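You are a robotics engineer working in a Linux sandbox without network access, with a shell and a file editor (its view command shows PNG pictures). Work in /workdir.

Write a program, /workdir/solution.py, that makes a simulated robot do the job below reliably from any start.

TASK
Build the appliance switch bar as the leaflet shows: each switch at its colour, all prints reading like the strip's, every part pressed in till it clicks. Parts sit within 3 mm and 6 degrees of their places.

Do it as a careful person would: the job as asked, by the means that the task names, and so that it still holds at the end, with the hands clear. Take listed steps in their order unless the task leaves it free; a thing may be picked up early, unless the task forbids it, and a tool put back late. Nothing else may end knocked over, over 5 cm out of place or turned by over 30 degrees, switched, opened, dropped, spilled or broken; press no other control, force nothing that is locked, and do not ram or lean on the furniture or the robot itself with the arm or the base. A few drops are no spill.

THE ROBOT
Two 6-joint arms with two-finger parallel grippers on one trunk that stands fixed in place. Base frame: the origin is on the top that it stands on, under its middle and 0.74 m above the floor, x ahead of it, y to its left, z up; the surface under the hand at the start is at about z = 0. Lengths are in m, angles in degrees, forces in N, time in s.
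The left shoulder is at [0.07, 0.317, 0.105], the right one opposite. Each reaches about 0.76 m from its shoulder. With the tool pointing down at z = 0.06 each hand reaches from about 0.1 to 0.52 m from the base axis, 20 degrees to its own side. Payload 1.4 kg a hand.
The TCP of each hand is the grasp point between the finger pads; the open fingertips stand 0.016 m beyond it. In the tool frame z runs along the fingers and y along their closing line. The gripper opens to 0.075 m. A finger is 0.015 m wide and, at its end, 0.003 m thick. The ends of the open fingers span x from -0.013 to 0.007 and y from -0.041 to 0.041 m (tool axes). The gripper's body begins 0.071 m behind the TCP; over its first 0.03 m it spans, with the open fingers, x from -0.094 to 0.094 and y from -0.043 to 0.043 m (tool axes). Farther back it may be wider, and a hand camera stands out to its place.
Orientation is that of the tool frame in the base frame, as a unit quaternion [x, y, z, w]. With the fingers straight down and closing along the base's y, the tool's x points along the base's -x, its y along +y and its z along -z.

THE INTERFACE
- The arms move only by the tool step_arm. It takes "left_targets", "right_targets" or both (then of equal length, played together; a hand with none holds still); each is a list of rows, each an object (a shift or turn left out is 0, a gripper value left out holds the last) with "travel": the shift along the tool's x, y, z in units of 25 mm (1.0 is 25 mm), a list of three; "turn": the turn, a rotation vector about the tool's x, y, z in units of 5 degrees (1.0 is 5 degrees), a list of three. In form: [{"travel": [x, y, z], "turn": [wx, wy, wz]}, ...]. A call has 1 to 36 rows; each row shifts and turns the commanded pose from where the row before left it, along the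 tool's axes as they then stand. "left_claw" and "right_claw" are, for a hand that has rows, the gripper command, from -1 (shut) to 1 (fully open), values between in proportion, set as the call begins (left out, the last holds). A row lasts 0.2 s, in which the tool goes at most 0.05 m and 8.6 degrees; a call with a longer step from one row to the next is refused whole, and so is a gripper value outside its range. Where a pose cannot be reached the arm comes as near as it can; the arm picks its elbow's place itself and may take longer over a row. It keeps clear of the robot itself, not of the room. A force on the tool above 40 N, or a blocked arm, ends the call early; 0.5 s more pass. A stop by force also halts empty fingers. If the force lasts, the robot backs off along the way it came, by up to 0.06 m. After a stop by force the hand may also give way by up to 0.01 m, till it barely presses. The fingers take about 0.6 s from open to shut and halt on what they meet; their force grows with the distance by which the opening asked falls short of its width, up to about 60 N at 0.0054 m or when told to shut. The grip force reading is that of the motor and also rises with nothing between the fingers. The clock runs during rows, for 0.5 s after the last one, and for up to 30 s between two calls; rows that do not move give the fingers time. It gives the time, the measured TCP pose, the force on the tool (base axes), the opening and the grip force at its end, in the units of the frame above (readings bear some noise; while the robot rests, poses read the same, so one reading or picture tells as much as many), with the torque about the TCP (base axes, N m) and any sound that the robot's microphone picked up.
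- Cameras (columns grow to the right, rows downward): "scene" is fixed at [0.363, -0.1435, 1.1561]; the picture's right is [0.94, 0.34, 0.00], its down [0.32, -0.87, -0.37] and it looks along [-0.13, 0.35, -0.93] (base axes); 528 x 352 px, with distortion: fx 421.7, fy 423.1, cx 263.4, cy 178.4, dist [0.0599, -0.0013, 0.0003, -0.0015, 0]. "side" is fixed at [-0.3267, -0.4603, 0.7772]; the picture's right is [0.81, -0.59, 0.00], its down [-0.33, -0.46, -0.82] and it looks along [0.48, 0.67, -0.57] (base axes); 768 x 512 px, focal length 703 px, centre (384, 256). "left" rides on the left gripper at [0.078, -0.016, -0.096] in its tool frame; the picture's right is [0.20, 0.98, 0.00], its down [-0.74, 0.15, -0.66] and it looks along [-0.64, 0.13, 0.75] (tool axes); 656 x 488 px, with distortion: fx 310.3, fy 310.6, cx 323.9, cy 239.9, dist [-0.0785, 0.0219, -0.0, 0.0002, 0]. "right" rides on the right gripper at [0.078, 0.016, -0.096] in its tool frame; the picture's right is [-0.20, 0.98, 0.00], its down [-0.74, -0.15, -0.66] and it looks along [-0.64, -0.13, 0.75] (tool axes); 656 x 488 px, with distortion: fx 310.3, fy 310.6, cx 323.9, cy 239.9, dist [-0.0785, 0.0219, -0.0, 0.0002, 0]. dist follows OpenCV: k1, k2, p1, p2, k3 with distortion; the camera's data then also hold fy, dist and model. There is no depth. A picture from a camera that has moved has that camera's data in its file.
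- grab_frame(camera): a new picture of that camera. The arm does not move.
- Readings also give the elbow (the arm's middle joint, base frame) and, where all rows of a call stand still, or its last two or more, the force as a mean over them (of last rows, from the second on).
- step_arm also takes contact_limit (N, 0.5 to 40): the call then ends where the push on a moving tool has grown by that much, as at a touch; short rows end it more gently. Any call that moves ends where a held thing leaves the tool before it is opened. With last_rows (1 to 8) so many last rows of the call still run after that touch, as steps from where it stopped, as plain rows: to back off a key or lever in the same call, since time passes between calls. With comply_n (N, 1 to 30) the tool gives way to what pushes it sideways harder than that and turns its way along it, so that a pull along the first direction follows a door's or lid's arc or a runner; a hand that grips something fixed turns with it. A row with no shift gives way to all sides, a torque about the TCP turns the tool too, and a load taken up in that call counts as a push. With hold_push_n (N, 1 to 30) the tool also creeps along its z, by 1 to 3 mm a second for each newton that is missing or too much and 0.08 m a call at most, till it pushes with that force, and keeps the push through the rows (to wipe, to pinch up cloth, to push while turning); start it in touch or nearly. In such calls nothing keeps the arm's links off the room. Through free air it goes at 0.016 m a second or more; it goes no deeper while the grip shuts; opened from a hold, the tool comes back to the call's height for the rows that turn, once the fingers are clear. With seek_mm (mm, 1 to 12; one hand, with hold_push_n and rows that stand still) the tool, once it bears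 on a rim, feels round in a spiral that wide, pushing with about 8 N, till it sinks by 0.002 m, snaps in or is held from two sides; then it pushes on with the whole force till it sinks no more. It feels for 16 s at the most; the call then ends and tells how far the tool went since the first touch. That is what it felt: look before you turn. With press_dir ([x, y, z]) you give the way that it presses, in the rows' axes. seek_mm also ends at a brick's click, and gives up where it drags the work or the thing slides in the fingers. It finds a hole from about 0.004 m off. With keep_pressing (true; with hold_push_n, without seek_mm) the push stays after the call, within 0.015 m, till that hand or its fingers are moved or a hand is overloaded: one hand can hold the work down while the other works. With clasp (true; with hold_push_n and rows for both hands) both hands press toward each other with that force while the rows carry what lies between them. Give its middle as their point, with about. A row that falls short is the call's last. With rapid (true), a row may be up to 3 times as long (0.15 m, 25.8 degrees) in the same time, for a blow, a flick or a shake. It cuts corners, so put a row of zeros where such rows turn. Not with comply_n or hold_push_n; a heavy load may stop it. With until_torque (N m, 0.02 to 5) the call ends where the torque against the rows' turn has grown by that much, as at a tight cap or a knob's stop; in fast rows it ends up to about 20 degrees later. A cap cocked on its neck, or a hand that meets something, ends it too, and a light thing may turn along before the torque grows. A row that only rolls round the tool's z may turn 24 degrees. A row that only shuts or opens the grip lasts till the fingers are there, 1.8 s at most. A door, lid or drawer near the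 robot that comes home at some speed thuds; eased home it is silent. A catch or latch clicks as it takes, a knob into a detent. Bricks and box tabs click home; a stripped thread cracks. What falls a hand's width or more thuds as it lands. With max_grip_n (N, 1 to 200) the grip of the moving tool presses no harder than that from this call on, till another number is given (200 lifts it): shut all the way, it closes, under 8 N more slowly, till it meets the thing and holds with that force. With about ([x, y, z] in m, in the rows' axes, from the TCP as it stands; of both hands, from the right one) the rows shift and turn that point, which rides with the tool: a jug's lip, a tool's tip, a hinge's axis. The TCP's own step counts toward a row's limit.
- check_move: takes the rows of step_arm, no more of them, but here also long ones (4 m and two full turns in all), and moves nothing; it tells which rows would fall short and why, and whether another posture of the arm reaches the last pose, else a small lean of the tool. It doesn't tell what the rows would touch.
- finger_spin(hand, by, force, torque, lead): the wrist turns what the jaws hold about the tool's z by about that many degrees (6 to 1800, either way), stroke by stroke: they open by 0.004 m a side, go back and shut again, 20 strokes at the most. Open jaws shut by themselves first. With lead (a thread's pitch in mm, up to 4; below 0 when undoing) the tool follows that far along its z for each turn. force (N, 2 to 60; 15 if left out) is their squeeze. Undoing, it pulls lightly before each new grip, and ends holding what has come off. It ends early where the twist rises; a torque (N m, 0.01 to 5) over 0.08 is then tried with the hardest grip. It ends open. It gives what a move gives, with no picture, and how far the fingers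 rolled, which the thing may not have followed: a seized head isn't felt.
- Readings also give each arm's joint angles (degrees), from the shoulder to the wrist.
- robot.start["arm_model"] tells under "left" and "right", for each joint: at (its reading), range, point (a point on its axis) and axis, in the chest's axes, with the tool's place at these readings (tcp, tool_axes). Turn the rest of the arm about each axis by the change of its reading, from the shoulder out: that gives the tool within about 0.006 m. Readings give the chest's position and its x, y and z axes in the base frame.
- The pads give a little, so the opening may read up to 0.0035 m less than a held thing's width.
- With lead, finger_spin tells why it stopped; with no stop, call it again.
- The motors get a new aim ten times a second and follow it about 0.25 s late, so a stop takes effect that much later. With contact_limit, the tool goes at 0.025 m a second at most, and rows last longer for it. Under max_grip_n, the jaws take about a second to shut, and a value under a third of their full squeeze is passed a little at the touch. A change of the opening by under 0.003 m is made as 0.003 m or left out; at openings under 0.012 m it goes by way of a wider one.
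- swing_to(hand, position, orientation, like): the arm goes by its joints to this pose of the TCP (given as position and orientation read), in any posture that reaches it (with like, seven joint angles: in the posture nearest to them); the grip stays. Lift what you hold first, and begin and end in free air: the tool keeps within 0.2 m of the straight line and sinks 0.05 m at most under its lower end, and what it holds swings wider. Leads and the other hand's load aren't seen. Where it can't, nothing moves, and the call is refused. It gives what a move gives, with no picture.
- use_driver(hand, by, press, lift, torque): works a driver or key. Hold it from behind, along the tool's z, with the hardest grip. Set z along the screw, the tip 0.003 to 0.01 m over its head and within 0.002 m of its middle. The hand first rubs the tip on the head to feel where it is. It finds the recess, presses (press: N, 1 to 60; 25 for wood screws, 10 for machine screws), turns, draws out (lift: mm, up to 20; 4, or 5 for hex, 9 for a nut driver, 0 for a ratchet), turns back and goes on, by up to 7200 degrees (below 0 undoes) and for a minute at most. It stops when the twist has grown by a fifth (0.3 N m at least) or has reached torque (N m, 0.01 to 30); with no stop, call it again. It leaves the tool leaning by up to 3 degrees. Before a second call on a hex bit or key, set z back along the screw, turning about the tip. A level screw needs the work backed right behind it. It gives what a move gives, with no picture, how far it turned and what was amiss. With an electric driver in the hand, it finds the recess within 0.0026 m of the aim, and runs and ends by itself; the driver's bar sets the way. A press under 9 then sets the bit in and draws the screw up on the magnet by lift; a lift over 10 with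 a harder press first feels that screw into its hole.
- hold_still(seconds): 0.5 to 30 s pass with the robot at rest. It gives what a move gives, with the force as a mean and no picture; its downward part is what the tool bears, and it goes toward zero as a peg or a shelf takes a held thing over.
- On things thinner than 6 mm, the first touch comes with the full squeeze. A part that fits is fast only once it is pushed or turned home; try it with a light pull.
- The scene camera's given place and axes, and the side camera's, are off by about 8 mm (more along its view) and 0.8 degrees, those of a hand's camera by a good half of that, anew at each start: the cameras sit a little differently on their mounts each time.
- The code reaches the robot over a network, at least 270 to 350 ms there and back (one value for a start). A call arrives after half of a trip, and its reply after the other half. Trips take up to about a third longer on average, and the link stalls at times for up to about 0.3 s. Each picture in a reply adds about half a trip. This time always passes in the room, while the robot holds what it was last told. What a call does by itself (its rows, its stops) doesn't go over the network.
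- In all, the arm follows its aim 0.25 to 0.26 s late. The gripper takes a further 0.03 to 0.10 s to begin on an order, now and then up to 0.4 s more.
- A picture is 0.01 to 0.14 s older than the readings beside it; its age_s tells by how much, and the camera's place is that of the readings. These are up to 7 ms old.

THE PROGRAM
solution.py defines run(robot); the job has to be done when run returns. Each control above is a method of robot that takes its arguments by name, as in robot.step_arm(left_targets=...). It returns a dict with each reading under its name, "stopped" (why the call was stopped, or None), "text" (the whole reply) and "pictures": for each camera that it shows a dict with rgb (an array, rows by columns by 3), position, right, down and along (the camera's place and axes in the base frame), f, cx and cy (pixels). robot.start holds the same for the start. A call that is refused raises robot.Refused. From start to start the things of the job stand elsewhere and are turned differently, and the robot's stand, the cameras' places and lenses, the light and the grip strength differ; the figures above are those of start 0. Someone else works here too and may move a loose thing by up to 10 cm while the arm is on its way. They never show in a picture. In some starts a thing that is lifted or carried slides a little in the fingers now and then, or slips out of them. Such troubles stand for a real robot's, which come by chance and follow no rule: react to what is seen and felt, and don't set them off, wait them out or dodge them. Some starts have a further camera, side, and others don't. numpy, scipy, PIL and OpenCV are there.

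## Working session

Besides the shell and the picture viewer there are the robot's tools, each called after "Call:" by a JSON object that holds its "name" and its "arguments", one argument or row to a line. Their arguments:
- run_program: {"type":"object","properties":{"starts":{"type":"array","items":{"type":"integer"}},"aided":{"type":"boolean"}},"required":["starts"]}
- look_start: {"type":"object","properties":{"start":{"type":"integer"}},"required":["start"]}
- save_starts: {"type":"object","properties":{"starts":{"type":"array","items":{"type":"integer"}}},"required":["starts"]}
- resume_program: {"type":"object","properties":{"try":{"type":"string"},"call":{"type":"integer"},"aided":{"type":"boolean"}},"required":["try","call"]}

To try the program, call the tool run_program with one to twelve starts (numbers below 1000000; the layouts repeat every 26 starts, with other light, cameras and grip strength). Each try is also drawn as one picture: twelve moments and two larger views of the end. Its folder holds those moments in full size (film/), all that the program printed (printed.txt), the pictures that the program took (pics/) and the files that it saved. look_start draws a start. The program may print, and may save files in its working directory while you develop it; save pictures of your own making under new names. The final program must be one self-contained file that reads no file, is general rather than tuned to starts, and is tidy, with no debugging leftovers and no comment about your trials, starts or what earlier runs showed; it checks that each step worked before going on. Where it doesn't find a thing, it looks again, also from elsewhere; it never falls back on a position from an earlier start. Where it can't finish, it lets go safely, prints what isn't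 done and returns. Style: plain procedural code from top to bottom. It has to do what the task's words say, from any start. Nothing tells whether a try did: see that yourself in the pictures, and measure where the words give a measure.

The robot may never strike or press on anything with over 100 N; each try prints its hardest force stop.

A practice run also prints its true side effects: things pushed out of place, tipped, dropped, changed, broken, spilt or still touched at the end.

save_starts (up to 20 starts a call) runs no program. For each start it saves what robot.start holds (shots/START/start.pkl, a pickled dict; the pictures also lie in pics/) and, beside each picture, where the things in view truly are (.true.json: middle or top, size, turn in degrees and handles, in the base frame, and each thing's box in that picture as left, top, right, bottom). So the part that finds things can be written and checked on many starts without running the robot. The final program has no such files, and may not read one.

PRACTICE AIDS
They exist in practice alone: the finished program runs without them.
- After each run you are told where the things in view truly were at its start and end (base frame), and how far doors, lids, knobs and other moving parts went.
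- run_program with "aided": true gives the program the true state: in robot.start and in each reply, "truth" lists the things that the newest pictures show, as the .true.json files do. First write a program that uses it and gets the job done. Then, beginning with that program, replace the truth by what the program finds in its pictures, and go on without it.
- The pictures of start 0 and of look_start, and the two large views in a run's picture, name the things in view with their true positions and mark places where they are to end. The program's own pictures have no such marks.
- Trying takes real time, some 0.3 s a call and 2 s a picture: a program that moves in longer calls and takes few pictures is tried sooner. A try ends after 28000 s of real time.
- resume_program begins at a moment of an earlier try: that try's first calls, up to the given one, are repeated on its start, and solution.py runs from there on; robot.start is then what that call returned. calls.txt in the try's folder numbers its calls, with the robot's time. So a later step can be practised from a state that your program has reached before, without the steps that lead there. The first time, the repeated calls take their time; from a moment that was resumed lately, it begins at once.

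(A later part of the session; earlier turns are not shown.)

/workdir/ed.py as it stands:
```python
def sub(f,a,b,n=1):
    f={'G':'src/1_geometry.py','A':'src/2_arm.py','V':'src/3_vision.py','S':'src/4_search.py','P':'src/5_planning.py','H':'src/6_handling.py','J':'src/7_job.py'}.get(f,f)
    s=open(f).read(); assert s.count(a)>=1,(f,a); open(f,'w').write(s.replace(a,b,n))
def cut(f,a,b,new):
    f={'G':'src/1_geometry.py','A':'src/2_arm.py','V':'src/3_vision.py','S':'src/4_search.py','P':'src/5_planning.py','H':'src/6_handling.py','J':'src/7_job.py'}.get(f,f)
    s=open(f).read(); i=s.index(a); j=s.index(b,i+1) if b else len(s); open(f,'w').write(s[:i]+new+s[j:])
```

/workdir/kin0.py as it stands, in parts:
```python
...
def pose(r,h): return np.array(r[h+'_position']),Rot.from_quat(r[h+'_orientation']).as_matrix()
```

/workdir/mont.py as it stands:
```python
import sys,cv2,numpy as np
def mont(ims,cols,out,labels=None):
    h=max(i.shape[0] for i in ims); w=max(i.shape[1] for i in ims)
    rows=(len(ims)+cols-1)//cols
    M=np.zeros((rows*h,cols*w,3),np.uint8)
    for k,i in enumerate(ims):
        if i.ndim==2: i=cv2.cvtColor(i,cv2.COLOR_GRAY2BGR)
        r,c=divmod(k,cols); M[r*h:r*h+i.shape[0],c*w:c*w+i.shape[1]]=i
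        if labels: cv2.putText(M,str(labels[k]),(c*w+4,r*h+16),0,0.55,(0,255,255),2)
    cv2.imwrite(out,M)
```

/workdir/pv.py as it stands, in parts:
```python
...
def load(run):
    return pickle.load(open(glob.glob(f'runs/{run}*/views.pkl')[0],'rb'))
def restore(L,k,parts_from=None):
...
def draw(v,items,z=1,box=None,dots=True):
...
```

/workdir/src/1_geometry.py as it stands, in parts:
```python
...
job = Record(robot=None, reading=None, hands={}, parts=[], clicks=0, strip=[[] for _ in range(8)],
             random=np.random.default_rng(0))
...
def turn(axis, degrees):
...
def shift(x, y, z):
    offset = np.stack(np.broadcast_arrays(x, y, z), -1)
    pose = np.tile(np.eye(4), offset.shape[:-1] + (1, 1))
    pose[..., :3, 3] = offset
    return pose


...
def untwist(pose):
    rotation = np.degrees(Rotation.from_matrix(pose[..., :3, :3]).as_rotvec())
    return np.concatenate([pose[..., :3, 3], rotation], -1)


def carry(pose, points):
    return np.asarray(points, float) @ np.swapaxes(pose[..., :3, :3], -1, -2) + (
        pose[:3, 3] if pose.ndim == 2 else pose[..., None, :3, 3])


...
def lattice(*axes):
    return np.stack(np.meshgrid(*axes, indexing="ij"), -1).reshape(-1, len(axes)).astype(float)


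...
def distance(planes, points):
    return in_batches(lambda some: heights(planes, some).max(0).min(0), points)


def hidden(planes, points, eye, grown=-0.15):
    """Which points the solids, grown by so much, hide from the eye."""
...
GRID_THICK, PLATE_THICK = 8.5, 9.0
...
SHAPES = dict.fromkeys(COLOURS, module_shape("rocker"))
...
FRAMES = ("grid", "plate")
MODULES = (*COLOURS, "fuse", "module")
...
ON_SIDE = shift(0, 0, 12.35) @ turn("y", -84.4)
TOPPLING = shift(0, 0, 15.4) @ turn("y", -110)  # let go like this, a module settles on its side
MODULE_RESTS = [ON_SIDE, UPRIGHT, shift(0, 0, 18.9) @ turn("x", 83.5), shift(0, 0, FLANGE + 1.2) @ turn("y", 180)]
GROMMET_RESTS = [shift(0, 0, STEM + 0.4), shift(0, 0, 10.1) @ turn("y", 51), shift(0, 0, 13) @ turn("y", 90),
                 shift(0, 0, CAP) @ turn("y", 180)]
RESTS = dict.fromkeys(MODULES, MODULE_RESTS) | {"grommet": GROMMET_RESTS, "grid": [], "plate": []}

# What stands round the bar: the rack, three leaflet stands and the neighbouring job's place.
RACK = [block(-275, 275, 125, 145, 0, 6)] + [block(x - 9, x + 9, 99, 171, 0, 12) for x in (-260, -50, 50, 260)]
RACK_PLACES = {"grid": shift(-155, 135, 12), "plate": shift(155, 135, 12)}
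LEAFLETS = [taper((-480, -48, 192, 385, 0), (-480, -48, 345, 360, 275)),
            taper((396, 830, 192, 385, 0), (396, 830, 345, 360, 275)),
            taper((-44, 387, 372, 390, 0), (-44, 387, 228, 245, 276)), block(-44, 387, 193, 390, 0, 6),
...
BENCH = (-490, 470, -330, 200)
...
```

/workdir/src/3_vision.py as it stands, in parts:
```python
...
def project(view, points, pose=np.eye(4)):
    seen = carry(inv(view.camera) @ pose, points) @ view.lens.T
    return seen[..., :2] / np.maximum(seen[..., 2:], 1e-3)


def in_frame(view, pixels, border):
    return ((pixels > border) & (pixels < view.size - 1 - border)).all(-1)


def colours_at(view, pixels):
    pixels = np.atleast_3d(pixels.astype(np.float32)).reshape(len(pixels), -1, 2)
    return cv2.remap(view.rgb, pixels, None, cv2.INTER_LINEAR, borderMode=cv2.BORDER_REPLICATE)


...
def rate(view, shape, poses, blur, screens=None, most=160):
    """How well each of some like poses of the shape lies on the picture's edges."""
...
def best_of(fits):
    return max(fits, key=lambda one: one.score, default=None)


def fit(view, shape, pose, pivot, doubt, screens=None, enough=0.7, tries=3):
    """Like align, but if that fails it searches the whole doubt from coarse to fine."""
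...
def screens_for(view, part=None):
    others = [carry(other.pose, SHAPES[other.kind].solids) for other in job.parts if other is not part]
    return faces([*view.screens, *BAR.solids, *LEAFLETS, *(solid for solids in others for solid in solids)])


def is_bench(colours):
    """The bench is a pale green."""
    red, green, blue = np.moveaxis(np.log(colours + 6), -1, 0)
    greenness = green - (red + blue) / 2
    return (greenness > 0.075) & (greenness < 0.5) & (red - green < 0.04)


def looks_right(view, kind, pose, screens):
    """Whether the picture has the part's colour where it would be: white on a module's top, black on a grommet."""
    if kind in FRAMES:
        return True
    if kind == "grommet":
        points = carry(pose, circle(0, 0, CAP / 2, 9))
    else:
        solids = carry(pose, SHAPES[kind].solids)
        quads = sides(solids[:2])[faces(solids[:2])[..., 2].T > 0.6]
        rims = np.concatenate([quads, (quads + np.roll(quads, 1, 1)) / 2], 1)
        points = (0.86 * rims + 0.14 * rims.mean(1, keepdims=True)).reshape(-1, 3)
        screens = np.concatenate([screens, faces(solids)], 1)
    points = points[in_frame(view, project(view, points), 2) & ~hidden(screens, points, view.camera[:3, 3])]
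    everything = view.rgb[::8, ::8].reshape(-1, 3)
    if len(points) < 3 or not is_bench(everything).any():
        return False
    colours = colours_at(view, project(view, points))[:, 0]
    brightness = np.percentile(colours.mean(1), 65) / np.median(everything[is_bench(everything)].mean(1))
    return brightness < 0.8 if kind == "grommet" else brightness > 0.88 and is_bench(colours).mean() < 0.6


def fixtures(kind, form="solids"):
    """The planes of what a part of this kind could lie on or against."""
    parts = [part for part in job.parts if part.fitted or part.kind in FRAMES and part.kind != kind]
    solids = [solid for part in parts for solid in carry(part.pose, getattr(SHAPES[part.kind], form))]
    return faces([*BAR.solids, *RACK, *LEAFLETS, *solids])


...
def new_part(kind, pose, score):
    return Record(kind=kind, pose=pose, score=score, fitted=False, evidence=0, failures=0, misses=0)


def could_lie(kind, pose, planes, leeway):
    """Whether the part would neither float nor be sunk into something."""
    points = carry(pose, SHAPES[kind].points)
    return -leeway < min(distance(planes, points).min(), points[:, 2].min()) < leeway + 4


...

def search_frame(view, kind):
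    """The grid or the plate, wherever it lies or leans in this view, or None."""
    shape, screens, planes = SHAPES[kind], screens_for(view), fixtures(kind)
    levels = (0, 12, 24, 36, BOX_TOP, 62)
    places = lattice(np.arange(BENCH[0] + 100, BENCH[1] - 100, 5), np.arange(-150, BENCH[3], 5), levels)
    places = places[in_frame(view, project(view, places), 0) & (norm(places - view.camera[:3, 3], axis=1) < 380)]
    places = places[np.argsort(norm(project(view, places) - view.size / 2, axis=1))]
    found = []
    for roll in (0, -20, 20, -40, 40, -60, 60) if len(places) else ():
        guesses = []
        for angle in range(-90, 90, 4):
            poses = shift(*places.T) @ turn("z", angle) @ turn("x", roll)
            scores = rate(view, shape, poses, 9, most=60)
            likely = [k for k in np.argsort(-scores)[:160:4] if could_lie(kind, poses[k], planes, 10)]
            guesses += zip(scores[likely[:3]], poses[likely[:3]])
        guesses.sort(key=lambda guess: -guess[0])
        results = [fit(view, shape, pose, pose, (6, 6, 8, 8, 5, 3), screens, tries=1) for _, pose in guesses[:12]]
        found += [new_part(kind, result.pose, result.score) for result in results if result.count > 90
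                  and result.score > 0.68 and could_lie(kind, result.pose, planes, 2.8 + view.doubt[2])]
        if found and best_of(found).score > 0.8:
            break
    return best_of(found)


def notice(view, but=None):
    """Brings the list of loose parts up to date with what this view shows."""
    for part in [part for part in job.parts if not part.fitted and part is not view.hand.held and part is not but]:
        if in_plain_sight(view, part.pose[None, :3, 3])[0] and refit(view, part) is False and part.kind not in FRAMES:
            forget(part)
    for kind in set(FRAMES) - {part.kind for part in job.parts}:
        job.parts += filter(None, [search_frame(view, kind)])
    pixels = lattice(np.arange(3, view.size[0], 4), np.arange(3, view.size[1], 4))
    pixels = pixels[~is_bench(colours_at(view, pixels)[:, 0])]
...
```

```bash
cd /workdir; export OMP_NUM_THREADS=1; cat > q2.py <<'E'
from pv import *
import time
def stats(v,kind,pose,screens):
    s=SHAPES[kind].solids; q=s[:,4:]+0.0
    pts=np.concatenate([ (1-a)*((1-b)*q[:,0]+b*q[:,1])+a*((1-b)*q[:,3]+b*q[:,2]) for a in (0.3,0.7) for b in (0.1,0.3,0.5,0.7,0.9)])
    pts=carry(pose,pts); pts=pts[in_frame(v,project(v,pts),2)&~hidden(screens,pts,v.camera[:3,3])]
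    if len(pts)<3: return None
    c=colours_at(v,project(v,pts))[:,0]; w=np.log((c[:,0]+6)/(c[:,2]+6))
    return '%d warm %s bench %.2f'%(len(pts),np.percentile(w,(25,50,75)),is_bench(c).mean())
L=load('038_start94')
for k in (128,133,139):
    v=restore(L,k); p=[p for p in job.parts if p.kind=='plate'][0]; print(k,stats(v,'plate',p.pose,screens_for(v,p)),p.pose[2,:3])
for k in (130,131,132,135,136,137,138):
    v=restore(L,k); job.parts=[p for p in job.parts if p.kind!='plate']; t=time.time(); p=search_frame(v,'plate')
    print(k,p and (p.pose[:3,3],p.pose[2,:3],p.score,stats(v,'plate',p.pose,screens_for(v))),time.time()-t)
for d in sorted(glob.glob('runs/037*'))+sorted(glob.glob('runs/036*')):
    L=load(d[5:]); 
    for kind in FRAMES:
        ks=[k for k,e in enumerate(L) if any(h and p.kind==kind for p,h in zip(e['parts'],e['held']))]
        if not ks: continue
        k=ks[0]-1; v=restore(L,k); p=[p for p in job.parts if p.kind==kind][0]; print(d[5:],kind,stats(v,kind,p.pose,screens_for(v,p)),end=' | ')
    print()
E
python q2.py
```

```text
128 26 warm [0.04 0.05 0.06] bench 0.00 [0.01 0.   1.  ]
133 16 warm [0.16 0.38 0.48] bench 0.25 [0.01 0.54 0.84]
139 26 warm [0.05 0.06 0.06] bench 0.00 [-0.02  0.16  0.99]
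130 None 24.758142471313477
131 None 18.82475996017456
132 (array([-11.9 , -42.14,  33.14]), array([0.01, 0.54, 0.84]), np.float64(0.8493975903614458), '34 warm [0.39 0.53 0.68] bench 0.06') 3.5490739345550537
135 None 23.279609441757202
136 None 18.097319841384888
137 None 20.357306718826294
138 (array([ 50.3 , 111.8 ,   8.14]), array([-0.02,  0.16,  0.99]), np.float64(0.9348370927318296), '40 warm [0.   0.07 0.09] bench 0.00') 3.092926025390625
037_start100 grid 86 warm [-0.02 -0.01  0.01] bench 0.07 | 037_start100 plate 26 warm [0.06 0.07 0.07] bench 0.00 | 
037_start88 grid 86 warm [-0.03 -0.03 -0.02] bench 0.00 | 037_start88 plate 26 warm [0.03 0.04 0.05] bench 0.00 | 
037_start90 grid 86 warm [-0.07 -0.06 -0.05] bench 0.00 | 037_start90 plate 26 warm [-0.02 -0.02  0.03] bench 0.23 | 
037_start91 grid 87 warm [0.01 0.02 0.03] bench 0.00 | 037_start91 plate 26 warm [0.07 0.07 0.08] bench 0.00 | 
037_start92 grid 86 warm [0.01 0.02 0.04] bench 0.00 | 037_start92 plate 26 warm [0.09 0.09 0.1 ] bench 0.00 | 
037_start93 grid 86 warm [-0.03 -0.02 -0.  ] bench 0.00 | 037_start93 plate 26 warm [0.04 0.04 0.04] bench 0.00 | 
037_start94 grid 86 warm [-0.    0.    0.01] bench 0.00 | 
037_start95 grid 91 warm [-0.01  0.    0.02] bench 0.00 | 
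037_start96 grid 88 warm [0.07 0.08 0.09] bench 0.00 | 037_start96 plate 26 warm [0.15 0.15 0.16] bench 0.00 | 
037_start97 grid 92 warm [-0.02 -0.02 -0.  ] bench 0.00 | 037_start97 plate 26 warm [0.05 0.05 0.06] bench 0.00 | 
037_start98 grid 86 warm [-0.01 -0.    0.01] bench 0.00 | 037_start98 plate 26 warm [0.06 0.06 0.07] bench 0.00 | 
037_start99 grid 88 warm [-0.03 -0.02 -0.01] bench 0.00 | 037_start99 plate 26 warm [0.03 0.04 0.05] bench 0.00 | 
036_start78 grid 86 warm [-0.06 -0.05 -0.04] bench 0.01 | 036_start78 plate 26 warm [-0.    0.    0.01] bench 0.00 | 
036_start79 grid 95 warm [-0.05 -0.04 -0.02] bench 0.00 | 036_start79 plate 24 warm [0.02 0.03 0.04] bench 0.00 | 
036_start80 grid 86 warm [-0.01 -0.    0.01] bench 0.00 | 036_start80 plate 26 warm [0.04 0.04 0.06] bench 0.00 | 
036_start81 grid 91 warm [-0.04 -0.03 -0.02] bench 0.00 | 036_start81 plate 26 warm [0.04 0.04 0.04] bench 0.00 | 
036_start82 grid 86 warm [-0.04 -0.03  0.01] bench 0.07 | 036_start82 plate 24 warm [0.01 0.01 0.02] bench 0.00 | 
036_start83 grid 92 warm [0.04 0.05 0.07] bench 0.00 | 036_start83 plate 26 warm [0.12 0.12 0.13] bench 0.00 | 
036_start84 grid 89 warm [-0.01  0.    0.01] bench 0.00 | 036_start84 plate 26 warm [0.05 0.06 0.07] bench 0.00 | 
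036_start85 grid 86 warm [-0.07 -0.07 -0.06] bench 0.00 | 036_start85 plate 21 warm [-0.01 -0.   -0.  ] bench 0.00 | 
036_start86 grid 92 warm [0.   0.02 0.03] bench 0.00 | 036_start86 plate 26 warm [0.08 0.09 0.09] bench 0.00 | 
036_start87 grid 91 warm [-0.09 -0.08 -0.07] bench 0.00 | 036_start87 plate 24 warm [-0.01 -0.    0.  ] bench 0.00 | 
036_start88 grid 88 warm [-0.03 -0.03 -0.02] bench 0.00 | 036_start88 plate 26 warm [0.04 0.04 0.05] bench 0.00 | 
036_start89 grid 102 warm [0.   0.01 0.03] bench 0.01 | 036_start89 plate 26 warm [0.07 0.08 0.09] bench 0.00 | 
```

```bash
cd /workdir; grep -lE "DROP (grid|plate)" runs/*/dev.txt | while read f; do echo $f $(grep -E "DROP (grid|plate)" $f | cut -c1-70); done; du -sh runs; df -h . | tail -1
```

```text
runs/031_start2/dev.txt [748 1545s v152] DROP plate [91.4 98.6 72.8]
runs/031_start22/dev.txt [194 373s v45] DROP grid [-46.9 57.8 89. ]
runs/031_start25/dev.txt [116 210s v29] DROP grid [-113.3 115.1 56.7] [658 1351s v137] DROP plate [ 28.9 35. 100.1]
runs/035_start10/dev.txt [143 267s v32] DROP grid [-66.6 78.3 80.3]
runs/035_start11/dev.txt [132 244s v30] DROP grid [-140.1 117.7 70.2]
runs/035_start12/dev.txt [146 275s v33] DROP grid [-113.9 115.1 57. ]
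runs/035_start3/dev.txt [236 475s v48] DROP grid [-24.8 32.9 92.4]
runs/035_start4/dev.txt [192 369s v41] DROP grid [-22.9 33.5 92.7]
runs/035_start5/dev.txt [169 321s v37] DROP grid [-180.7 91.8 120.7]
runs/035_start6/dev.txt [397 804s v97] DROP grid [-43.2 57.1 87.9]
runs/035_start8/dev.txt [263 516s v54] DROP grid [-41.2 31.9 100.9]
13G	runs
/dev/vda        252G   15G   67G  18% /
```

```bash
cd /workdir; python sm.py 035 031_start2 | cut -c1-420; cat > q3.py <<'E'
from pv import *
ims=[];lab=[]
for run,k in [('031_start2',153),('031_start22',46),('031_start25',30),('031_start25',138),('035_start10',33),('035_start11',31),('035_start12',34),('035_start3',49),('035_start4',42),('035_start5',38),('035_start6',98),('035_start8',55)]:
    L=pickle.load(open(f'runs/{run}/views.pkl','rb')); v=restore(L,k); ims.append(cv2.resize(draw(v,[]),None,fx=0.7,fy=0.7,interpolation=cv2.INTER_AREA)); lab.append(run)
mont(ims,4,'v/a.png',lab)
E
python q3.py
```

```text
031_start2 .GRO .
   DROP-gro !slip@23 .
   DROP-gro !slip@28 nograsp@30 shove@30 ..lost@36 recons .GRO .GRI .
   DROP-gre !slip@49 .lost@51 recons ..
   DROP-gre !slip@54 .recons ...BLU ...RED nograsp@74 .
   DROP-gre !slip@76 nograsp@77 ......YEL ....b GRE .FUS ...FUS .!no clear way for arm@122 ...FUS .!no clear way for arm@134 ...b FUS .
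   DROP-pla !slip@152 nograspx39@153  real time 1122 cpu 201 
031_start20 .
   DROP-gro !slip@13 .
   DROP-gro !slip@16 fallen? fallen nograspx2@20 shove@20 lost@21 .lost@22 ...b !did not go in@38 GRO nograsp@44 shove@44 !no clear way for arm@44 shove@44 !no clear way for arm@44 shove@44 !no clear way for arm@44 shove@44 !no clear way for arm@48 shove@48 !no clear way for arm@48 shove@48 !no clear way for arm@48 shove@48 !no clear way for arm@48 shove@48 !no clear way for arm@48 shove@48 !no clear way for arm@48 s
031_start21 .
   DROP-gro !slip@16 .GRO nograsp@25 shove@25 lost@26 recons .!has left fingers@28 .lost@31 recons .
   DROP-gro !slip@33 .lost@38 nograsp@42 shove@42 lost@43 nograsp@59 shove@59 !no clear way for arm@63 shove@63 !no clear way for arm@63 shove@63 !no clear way for arm@63 shove@63 !no clear way for arm@63 shove@63 !no clear way for arm@63 shove@63 !no clear way for arm@63 shove@63 !no clear way for arm@63 shove@63 !no clear way for arm@63 shove@63 !no clear way for arm@63 shove@63 !no clear way for arm@63 shove@63 !n
031_start22 .
   DROP-gro !slip@22 .
   DROP-gro !slip@26 .GRO .!no clear way for arm@34 ..lost@38 recons .GRO .
   DROP-gri !slip@45 nograspx39@46  real time 325 cpu 76 
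031_start25 .GRO .GRO .
   DROP-gri !slip@29 .GRI .
   DROP-blu !slip@37 ...
   DROP-blu !slip@46 .BLU ...
   DROP-gre !slip@59 nograspx2@60 ...RED ...YEL ...b GRE ...FUS ..FUS ..FUS ....FUS .
   DROP-pla !slip@137 nograspx39@138  real time 934 cpu 121 
035_start10 .
   DROP-gro !slip@18 .!fingers did not get ro@20 .GRO .GRO .
   DROP-gri !slip@32 nograspx39@33  real time 270 cpu 77 mem 214 
035_start11 .lost@15 .
   DROP-gro !slip@17 .GRO .GRO .
   DROP-gri !slip@30 .seek@38 GRI  real time 221 cpu 26 mem 222 
035_start12 .
   DROP-gro !slip@18 .GRO .GRO .
   DROP-gri !slip@33 .GRI  real time 211 cpu 25 mem 222 
035_start3 .
   DROP-gro !slip@12 fallen .GRO? pressx2@22 !did not click@24 .recons nograsp@25 shove@25 nograsp@27 shove@27 nograsp@29 ...lost@36 recons .GRO .GRO .
   DROP-gri !slip@48 nograspx7@49 .GRI? pressx3@55 !did not click@58 .GRI? pressx3@63 !did not click@66 .GRI? pressx3@73 !did not click@76 .GRI? pressx3@81 !did not click@84 .seek@91 GRI? pressx3@92 !did not click@95 .GRI? pressx3@101 !did not click@104 .GRI? pressx3@111 !did not click@114 nograspx7@115 .GRI? pressx3@122 !did not click@125 .GRI? pressx3@132 !did not click@135 .seek@139 GRI? pressx3@140 !did not click
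035_start4 .
   DROP-gro !slip@13 .GRO .!no clear way for arm@21 .!no clear way for arm@21 .....GRO .
   DROP-gri !slip@41 nograspx39@42  real time 357 cpu 107 mem 224 
035_start5 .
   DROP-gro !slip@14 .GRO ..GRO .
   DROP-gri !slip@37 nograspx7@38 .GRI  real time 272 cpu 44 mem 223 
035_start6 .
   DROP-gro !slip@14 fallen .!arm was stopped: stopp@20 !has left fingers@21 fallen nograsp@24 shove@24 lost@26 ..recons ..GRO fallen nograsp@50 shove@50 lost@52 fallen nograsp@67 shove@67 lost@69 fallen ...lost@89 recons .GRO .
   DROP-gri !slip@97 .GRI? pressx3@106 !did not click@109 .GRI? pressx3@114 !did not click@117 .GRI? pressx3@123 !did not click@126 .GRI? pressx3@132 !did not click@135 .GRI? pressx3@141 !did not click@144 .!fingers did not get ro@145 .seek@152 GRI? !did not click@153 .GRI  real time 988 cpu 148 mem 289 
035_start8 .
   DROP-gro !slip@14 .lost@22 .b GRO .!arm was stopped: stopp@33 .!arm was stopped: stopp@34 .!fingers did not get ro@35 .!fingers did not get ro@36 shove@36 recons ...lost@45 recons .GRO? press@51 .
   DROP-gri !slip@54 nograspx7@55 .GRI? pressx3@66 !did not click@69 .GRI? pressx3@75 !did not click@78 .GRI? pressx3@83 !did not click@86 .seek@92 GRI? pressx3@93 !did not click@96 .GRI? pressx3@102 !did not click@105 .GRI? pressx3@110 !did not click@113 .GRI? pressx3@118 !did not click@121 .GRI? pressx3@129 !did not click@132 .seek@137 GRI? pressx3@138 !did not click@141 .GRI? pressx3@147 !did not click@150 .seek@1
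```

View /workdir/v/a.png

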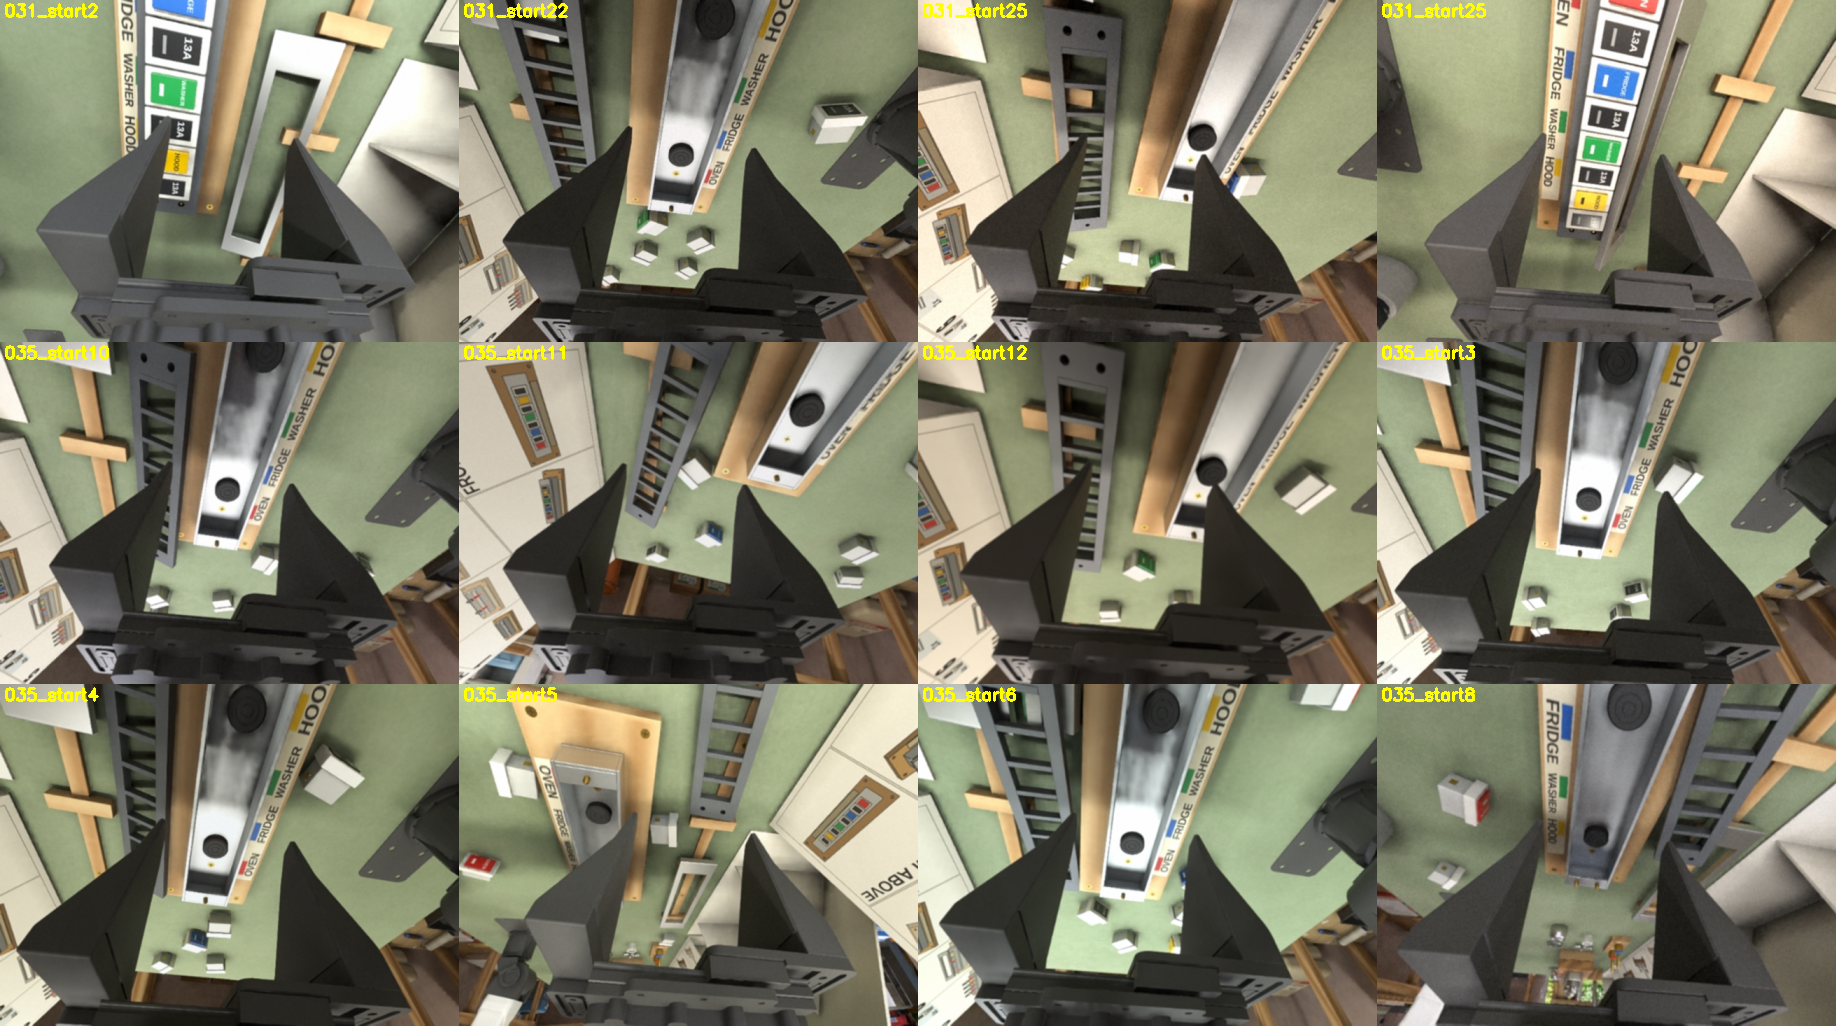

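```bash
cd /workdir; export OMP_NUM_THREADS=1; cp -r src src_038; python - <<'E'
from ed import *
sub('G','''TOPPLING = shift(0, 0, 15.4) @ turn("y", -110)  # let go like this, a module settles on its side
''','')
sub('G','''RESTS = dict.fromkeys(MODULES, MODULE_RESTS) | {"grommet": GROMMET_RESTS, "grid": [], "plate": []}
''','''RESTS = dict.fromkeys(MODULES, MODULE_RESTS) | {"grommet": GROMMET_RESTS, "grid": [], "plate": []}
# Let go like this, a module settles on its side and a frame on its other face.
TOPPLE = 106
MODULE_TOPPLING = shift(0, 0, 15.2) @ turn("y", -TOPPLE)
FRAME_TOPPLING = [shift(0, 25 * side, 44) @ turn("x", TOPPLE * side) for side in (-1, 1)]
RAILS = lattice(np.arange(-120, 121, 20), (-23.5, 23.5), [GRID_THICK])
''')
sub('V','''def looks_right(view, kind, pose, screens):
    """Whether the picture has the part's colour where it would be: white on a module's top, black on a grommet."""
    if kind in FRAMES:
        return True
    if kind == "grommet":
''','''def is_grey(colours):
    return (colours[..., 0] < 1.3 * colours[..., 2] + 2) & ~is_bench(colours)


def looks_right(view, kind, pose, screens):
    """Whether the picture has the part's colour where it would be: a frame is grey, a grommet black, a module white."""
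    if kind in FRAMES:
        points = carry(pose, RAILS)
    elif kind == "grommet":
''')
sub('V','''    colours = colours_at(view, project(view, points))[:, 0]
    brightness =''','''    colours = colours_at(view, project(view, points))[:, 0]
    if kind in FRAMES:
        return is_grey(colours).mean() > 0.45
    brightness =''')
sub('V','''failures=0, misses=0)''','''failures=0, misses=0,
                  upside_down=False)''')
sub('V','''(0, -20, 20, -40, 40, -60, 60)''','''(0, -20, 20, -40, 40, -60, 60, -80, 80)''')
sub('V','''            likely = [k for k in np.argsort(-scores)[:160:4] if could_lie(kind, poses[k], planes, 10)]
''','''            best = np.argsort(-scores)[:400]
            best = best[is_grey(colours_at(view, project(view, RAILS, poses[best]))).mean(1) > 0.35]
            likely = [k for k in best[:160:4] if could_lie(kind, poses[k], planes, 10)]
''')
sub('V''',' and result.score > 0.68 and could_lie(kind, result.pose, planes, 2.8 + view.doubt[2])]',''' and result.score > 0.68 and could_lie(kind, result.pose, planes, 2.8 + view.doubt[2])
                  and looks_right(view, kind, result.pose, screens)]''')
E
cat > q2.py <<'E'
from pv import *
import time
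cases=[('038_start94',k,'plate') for k in (130,131,132,135,136,137,138)]+[(r,k,'plate' if k>100 else 'grid') for r,k in [('031_start2',153),('031_start22',46),('031_start25',30),('031_start25',138),('035_start10',33),('035_start11',31),('035_start12',34),('035_start3',49),('035_start4',42),('035_start5',38),('035_start6',98),('035_start8',55)]]
for run,k,kind in cases[int(sys.argv[1])::2]:
    L=pickle.load(open(f'runs/{run}/views.pkl','rb'))
    v=restore(L,k); job.parts=[p for p in job.parts if p.kind!=kind]; t=time.time(); p=search_frame(v,kind)
    print(run,k,p and (p.pose[:3,3],p.pose[2,:3],round(p.score,2)),round(time.time()-t),flush=True)
E
python q2.py 0 > o1.txt & python q2.py 1 > o2.txt; wait; cat o1.txt o2.txt | sort
```

```text
031_start2 153 (array([ 94.69, 100.37,   7.01]), array([0.  , 0.22, 0.98]), np.float64(0.99)) 4
031_start22 46 None 33
031_start25 138 None 38
031_start25 30 (array([-115.39,  108.95,    9.63]), array([-0.02,  0.26,  0.97]), np.float64(0.92)) 5
035_start10 33 (array([-80.23,  69.79,  12.31]), array([-0.  , -0.41,  0.91]), np.float64(0.97)) 8
035_start11 31 (array([-143.31,  119.81,   20.15]), array([-0.  , -0.29,  0.96]), np.float64(0.93)) 7
035_start12 34 (array([-118.73,  115.02,   12.07]), array([-0.01,  0.05,  1.  ]), np.float64(0.84)) 5
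035_start3 49 None 33
035_start4 42 (array([-76.91,  71.53,  11.55]), array([ 0.  , -0.4 ,  0.92]), np.float64(0.73)) 37
035_start5 38 (array([ 84.95, 159.22,  39.72]), array([-0.02, -0.82,  0.57]), np.float64(0.84)) 13
035_start6 98 (array([-72.57,  87.85,  12.73]), array([0.12, 0.  , 0.99]), np.float64(0.74)) 34
035_start8 55 None 28
038_start94 130 None 30
038_start94 131 None 24
038_start94 132 None 29
038_start94 135 None 30
038_start94 136 None 25
038_start94 137 None 28
038_start94 138 (array([ 50.48, 111.66,   8.29]), array([-0.03,  0.16,  0.99]), np.float64(0.93)) 3
```

```bash
cd /workdir; export OMP_NUM_THREADS=1; cat > q3.py <<'E'
from pv import *
L=load('038_start94'); v=restore(L,139); true=[p for p in job.parts if p.kind=='plate'][0].pose
sh=SHAPES['plate']
for k in (130,131,135,136,137):
    v=restore(L,k); job.parts=[p for p in job.parts if p.kind!='plate']; sc=screens_for(v)
    r=fit(v,sh,true,true,(6,6,8,8,5,3),sc,tries=1)
    print(k,round(r.score,2),r.count,looks_right(v,'plate',r.pose,sc),could_lie('plate',r.pose,fixtures('plate'),3.7),rate(v,sh,true[None],9,most=60),is_grey(colours_at(v,project(v,RAILS,true[None]))).mean(), untwist(true))
    ps=shift(*lattice(np.arange(-300,300,5),np.arange(-150,200,5),(0,12)).T)
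    ps=ps[in_frame(v,project(v,ps[:,:3,3]),0)]; ps=ps[np.argsort(norm(project(v,ps[:,:3,3])-v.size/2,axis=1))]
    for a in (-2,2,6):
        s=rate(v,sh,ps@turn('z',a),9,most=60); i=s.argmax(); n=norm(ps[:,:2,3]-true[:2,3],axis=1)<7
        print('   ',a,s.max(),ps[i,:3,3],s[n].max() if n.any() else None,(s>s[n].max()).sum() if n.any() else 0)
E
python q3.py
```

```text
130 0.74 325 True True [0.5] 0.9615384615384616 [ 50.41 111.72   8.22   9.21   1.51   1.23]
    -2 0.48654518 [55. 60.  0.] 0.448565 31
    2 0.5085618 [50.  0.  0.] 0.39782673 218
    6 0.42736307 [80.  5.  0.] 0.31946027 231
131 0.91 413 True True [0.57] 1.0 [ 50.41 111.72   8.22   9.21   1.51   1.23]
    -2 0.5842703 [ 50. 115.   0.] 0.5842703 0
    2 0.5664109 [ 50. 115.   0.] 0.5664109 0
    6 0.5448738 [ 5. 40. 12.] 0.5206473 25
135 0.97 185 True True [0.59] 0.9230769230769231 [ 50.41 111.72   8.22   9.21   1.51   1.23]
    -2 0.4550482 [-30. -25.   0.] 0.25729465 1415
    2 0.49711472 [-40. -25.   0.] 0.28855437 1437
    6 0.46122044 [-45.  45.   0.] 0.32178077 1173
136 0.97 278 True False [0.56] 0.8461538461538461 [ 50.41 111.72   8.22   9.21   1.51   1.23]
    -2 0.50752085 [-55.  45.   0.] 0.43288365 145
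    2 0.5199651 [-55.  45.   0.] 0.42130938 272
    6 0.51879835 [-55.  40.   0.] 0.39588362 524
137 0.91 355 True True [0.54] 0.9230769230769231 [ 50.41 111.72   8.22   9.21   1.51   1.23]
    -2 0.4915241 [-15.  45.   0.] 0.4614921 37
    2 0.4847828 [-15.  45.   0.] 0.45150712 64
    6 0.4753363 [-160.  160.    0.] 0.42761043 138
```

```bash
cd /workdir; export OMP_NUM_THREADS=1; python - <<'E'
from ed import *
cut('V','def search_frame(view, kind):','def notice(','''def search_frame(view, kind):
    """The grid or the plate, wherever it lies or leans in this view, or None."""
    shape, screens, planes = SHAPES[kind], screens_for(view), fixtures(kind)
    levels = (0, 10, 20, 30, 40, 50, 60, 70)
    places = lattice(np.arange(BENCH[0] + 100, BENCH[1] - 100, 10), np.arange(-150, BENCH[3], 4), levels)
    places = places[in_frame(view, project(view, places), 0) & (norm(places - view.camera[:3, 3], axis=1) < 380)]
    places = places[np.argsort(norm(project(view, places) - view.size / 2, axis=1))]
    gaps, found = np.minimum(distance(planes, places + (0, 0, 2)), places[:, 2]), []
    for roll in (0, -20, 20, -40, 40, -60, 60, -80, 80) if len(places) > 500 else ():
        guesses = []
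        for angle in range(-90, 90, 3):
            poses = shift(*places[(gaps > -1) & (gaps < 25 + abs(roll) / 4)].T) @ turn("z", angle) @ turn("x", roll)
            scores = rate(view, shape, poses, 9, most=60)
            best = np.argsort(-scores)[:500]
            scores[best] += is_grey(colours_at(view, project(view, RAILS, poses[best]))).mean(1) / 2
            likely = [k for k in np.argsort(-scores)[:40:2] if could_lie(kind, poses[k], planes, 9)]
            guesses += zip(scores[likely[:3]], poses[likely[:3]])
        guesses.sort(key=lambda guess: -guess[0])
        results = [fit(view, shape, pose, pose, (8, 6, 8, 10, 5, 3), screens, 0.8, 1) for _, pose in guesses[:12]]
        found += [new_part(kind, result.pose, result.score) for result in results if result.count > 90
                  and result.score > 0.68 and could_lie(kind, result.pose, planes, 3.5 + view.doubt[2])
                  and looks_right(view, kind, result.pose, screens)]
        if found and best_of(found).score > 0.85:
            break
    return best_of(found)


''')
E
python q2.py 0 > o1.txt & python q2.py 1 > o2.txt; wait; cat o1.txt o2.txt | sort
```

```text
031_start2 153 (array([ 94.68, 100.36,   7.04]), array([0.  , 0.22, 0.98]), np.float64(0.99)) 2
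031_start22 46 (array([-47.06, 114.86,  16.05]), array([0.08, 0.03, 1.  ]), np.float64(0.97)) 3
031_start25 138 None 24
031_start25 30 (array([-115.39,  108.96,    9.64]), array([-0.02,  0.26,  0.97]), np.float64(0.92)) 3
035_start10 33 (array([-80.16,  69.75,  12.42]), array([ 0.  , -0.41,  0.91]), np.float64(0.97)) 10
035_start11 31 (array([-143.41,  119.84,   20.  ]), array([-0.  , -0.28,  0.96]), np.float64(0.93)) 2
035_start12 34 (array([-118.67,  114.97,   12.19]), array([-0.01,  0.04,  1.  ]), np.float64(0.85)) 5
035_start3 49 (array([ 0.1 , 80.36, 15.92]), array([ 0.01, -0.1 ,  0.99]), np.float64(0.95)) 5
035_start4 42 None 25
035_start5 38 (array([ 90.  , 153.88,  47.35]), array([-0.02, -0.82,  0.57]), np.float64(0.84)) 24
035_start6 98 (array([ 4.62, 92.78, 21.81]), array([0.12, 0.  , 0.99]), np.float64(0.91)) 3
035_start8 55 None 24
038_start94 130 None 21
038_start94 131 (array([-120.03,  133.18,   29.51]), array([ 0.05, -0.57,  0.82]), np.float64(0.7)) 18
038_start94 132 None 22
038_start94 135 None 20
038_start94 136 None 19
038_start94 137 None 22
038_start94 138 (array([ 50.52, 111.64,   8.3 ]), array([-0.03,  0.16,  0.99]), np.float64(0.93)) 2
```

```bash
cd /workdir; export OMP_NUM_THREADS=1; python - <<'E'
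from ed import *
sub('V','(0, -20, 20, -40, 40, -60, 60, -80, 80)','(0, -12, 12, -24, 24, -40, 40, -60, 60, -80, 80)')
sub('V','result.score > 0.68 and could_lie','result.score > 0.75 and could_lie')
E
python q2.py 0 > o1.txt & python q2.py 1 > o2.txt; wait; cat o1.txt o2.txt | sort
cat > q3.py <<'E'
from pv import *
L=load('035_start5'); v=restore(L,38); job.parts=[p for p in job.parts if p.kind!='grid']; p=search_frame(v,'grid')
print([(q.kind,q.pose[:3,3]) for q in job.parts])
cv2.imwrite('v/a.png',draw(v,[(SHAPES['grid'],p.pose)],1))
E
python q3.py
```

```text
031_start2 153 (array([ 94.68, 100.36,   7.04]), array([0.  , 0.22, 0.98]), np.float64(0.99)) 2
031_start22 46 (array([-47.06, 114.85,  16.05]), array([0.08, 0.03, 1.  ]), np.float64(0.97)) 3
031_start25 138 None 32
031_start25 30 (array([-115.38,  108.96,    9.65]), array([-0.02,  0.26,  0.97]), np.float64(0.92)) 3
035_start10 33 (array([-80.22,  69.79,  12.32]), array([-0.  , -0.41,  0.91]), np.float64(0.97)) 6
035_start11 31 (array([-143.36,  119.83,   20.07]), array([-0.  , -0.28,  0.96]), np.float64(0.93)) 3
035_start12 34 (array([-118.67,  114.97,   12.19]), array([-0.01,  0.04,  1.  ]), np.float64(0.85)) 10
035_start3 49 (array([ 0.05, 80.4 , 15.82]), array([ 0.01, -0.1 ,  0.99]), np.float64(0.95)) 5
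035_start4 42 None 34
035_start5 38 (array([ 90.  , 153.88,  47.35]), array([-0.02, -0.82,  0.57]), np.float64(0.84)) 31
035_start6 98 (array([ 4.62, 92.77, 21.81]), array([0.12, 0.  , 0.99]), np.float64(0.91)) 3
035_start8 55 None 30
038_start94 130 None 29
038_start94 131 (array([ 50.78, 111.63,   8.5 ]), array([-0.03,  0.16,  0.99]), np.float64(0.91)) 6
038_start94 132 (array([ 19.93, 118.41,  33.62]), array([ 0.03, -0.49,  0.87]), np.float64(0.88)) 5
038_start94 135 None 27
038_start94 136 None 23
038_start94 137 (array([ 50.67, 112.21,   8.53]), array([-0.03,  0.17,  0.99]), np.float64(0.91)) 6
038_start94 138 (array([ 50.52, 111.64,   8.3 ]), array([-0.03,  0.16,  0.99]), np.float64(0.93)) 2
[('plate', array([154.82, 135.35,  11.25])), ('module', array([-33.  ,  80.83,  11.76])), ('module', array([-84.03, -80.28,  11.63])), ('green', array([ -92.18, -158.79,   11.38])), ('module', array([-231.68,  -24.73,   11.  ])), ('fuse', array([-275.56,   45.52,   11.83])), ('red', array([  85.1 , -180.56,   11.19])), ('grommet', array([60. ,  0. , 21.8])), ('module', array([416.78, 143.77,  14.24])), ('blue', array([-342.42,  -78.01,   11.9 ])), ('grommet', array([-60. ,   0. ,  21.8]))]
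```

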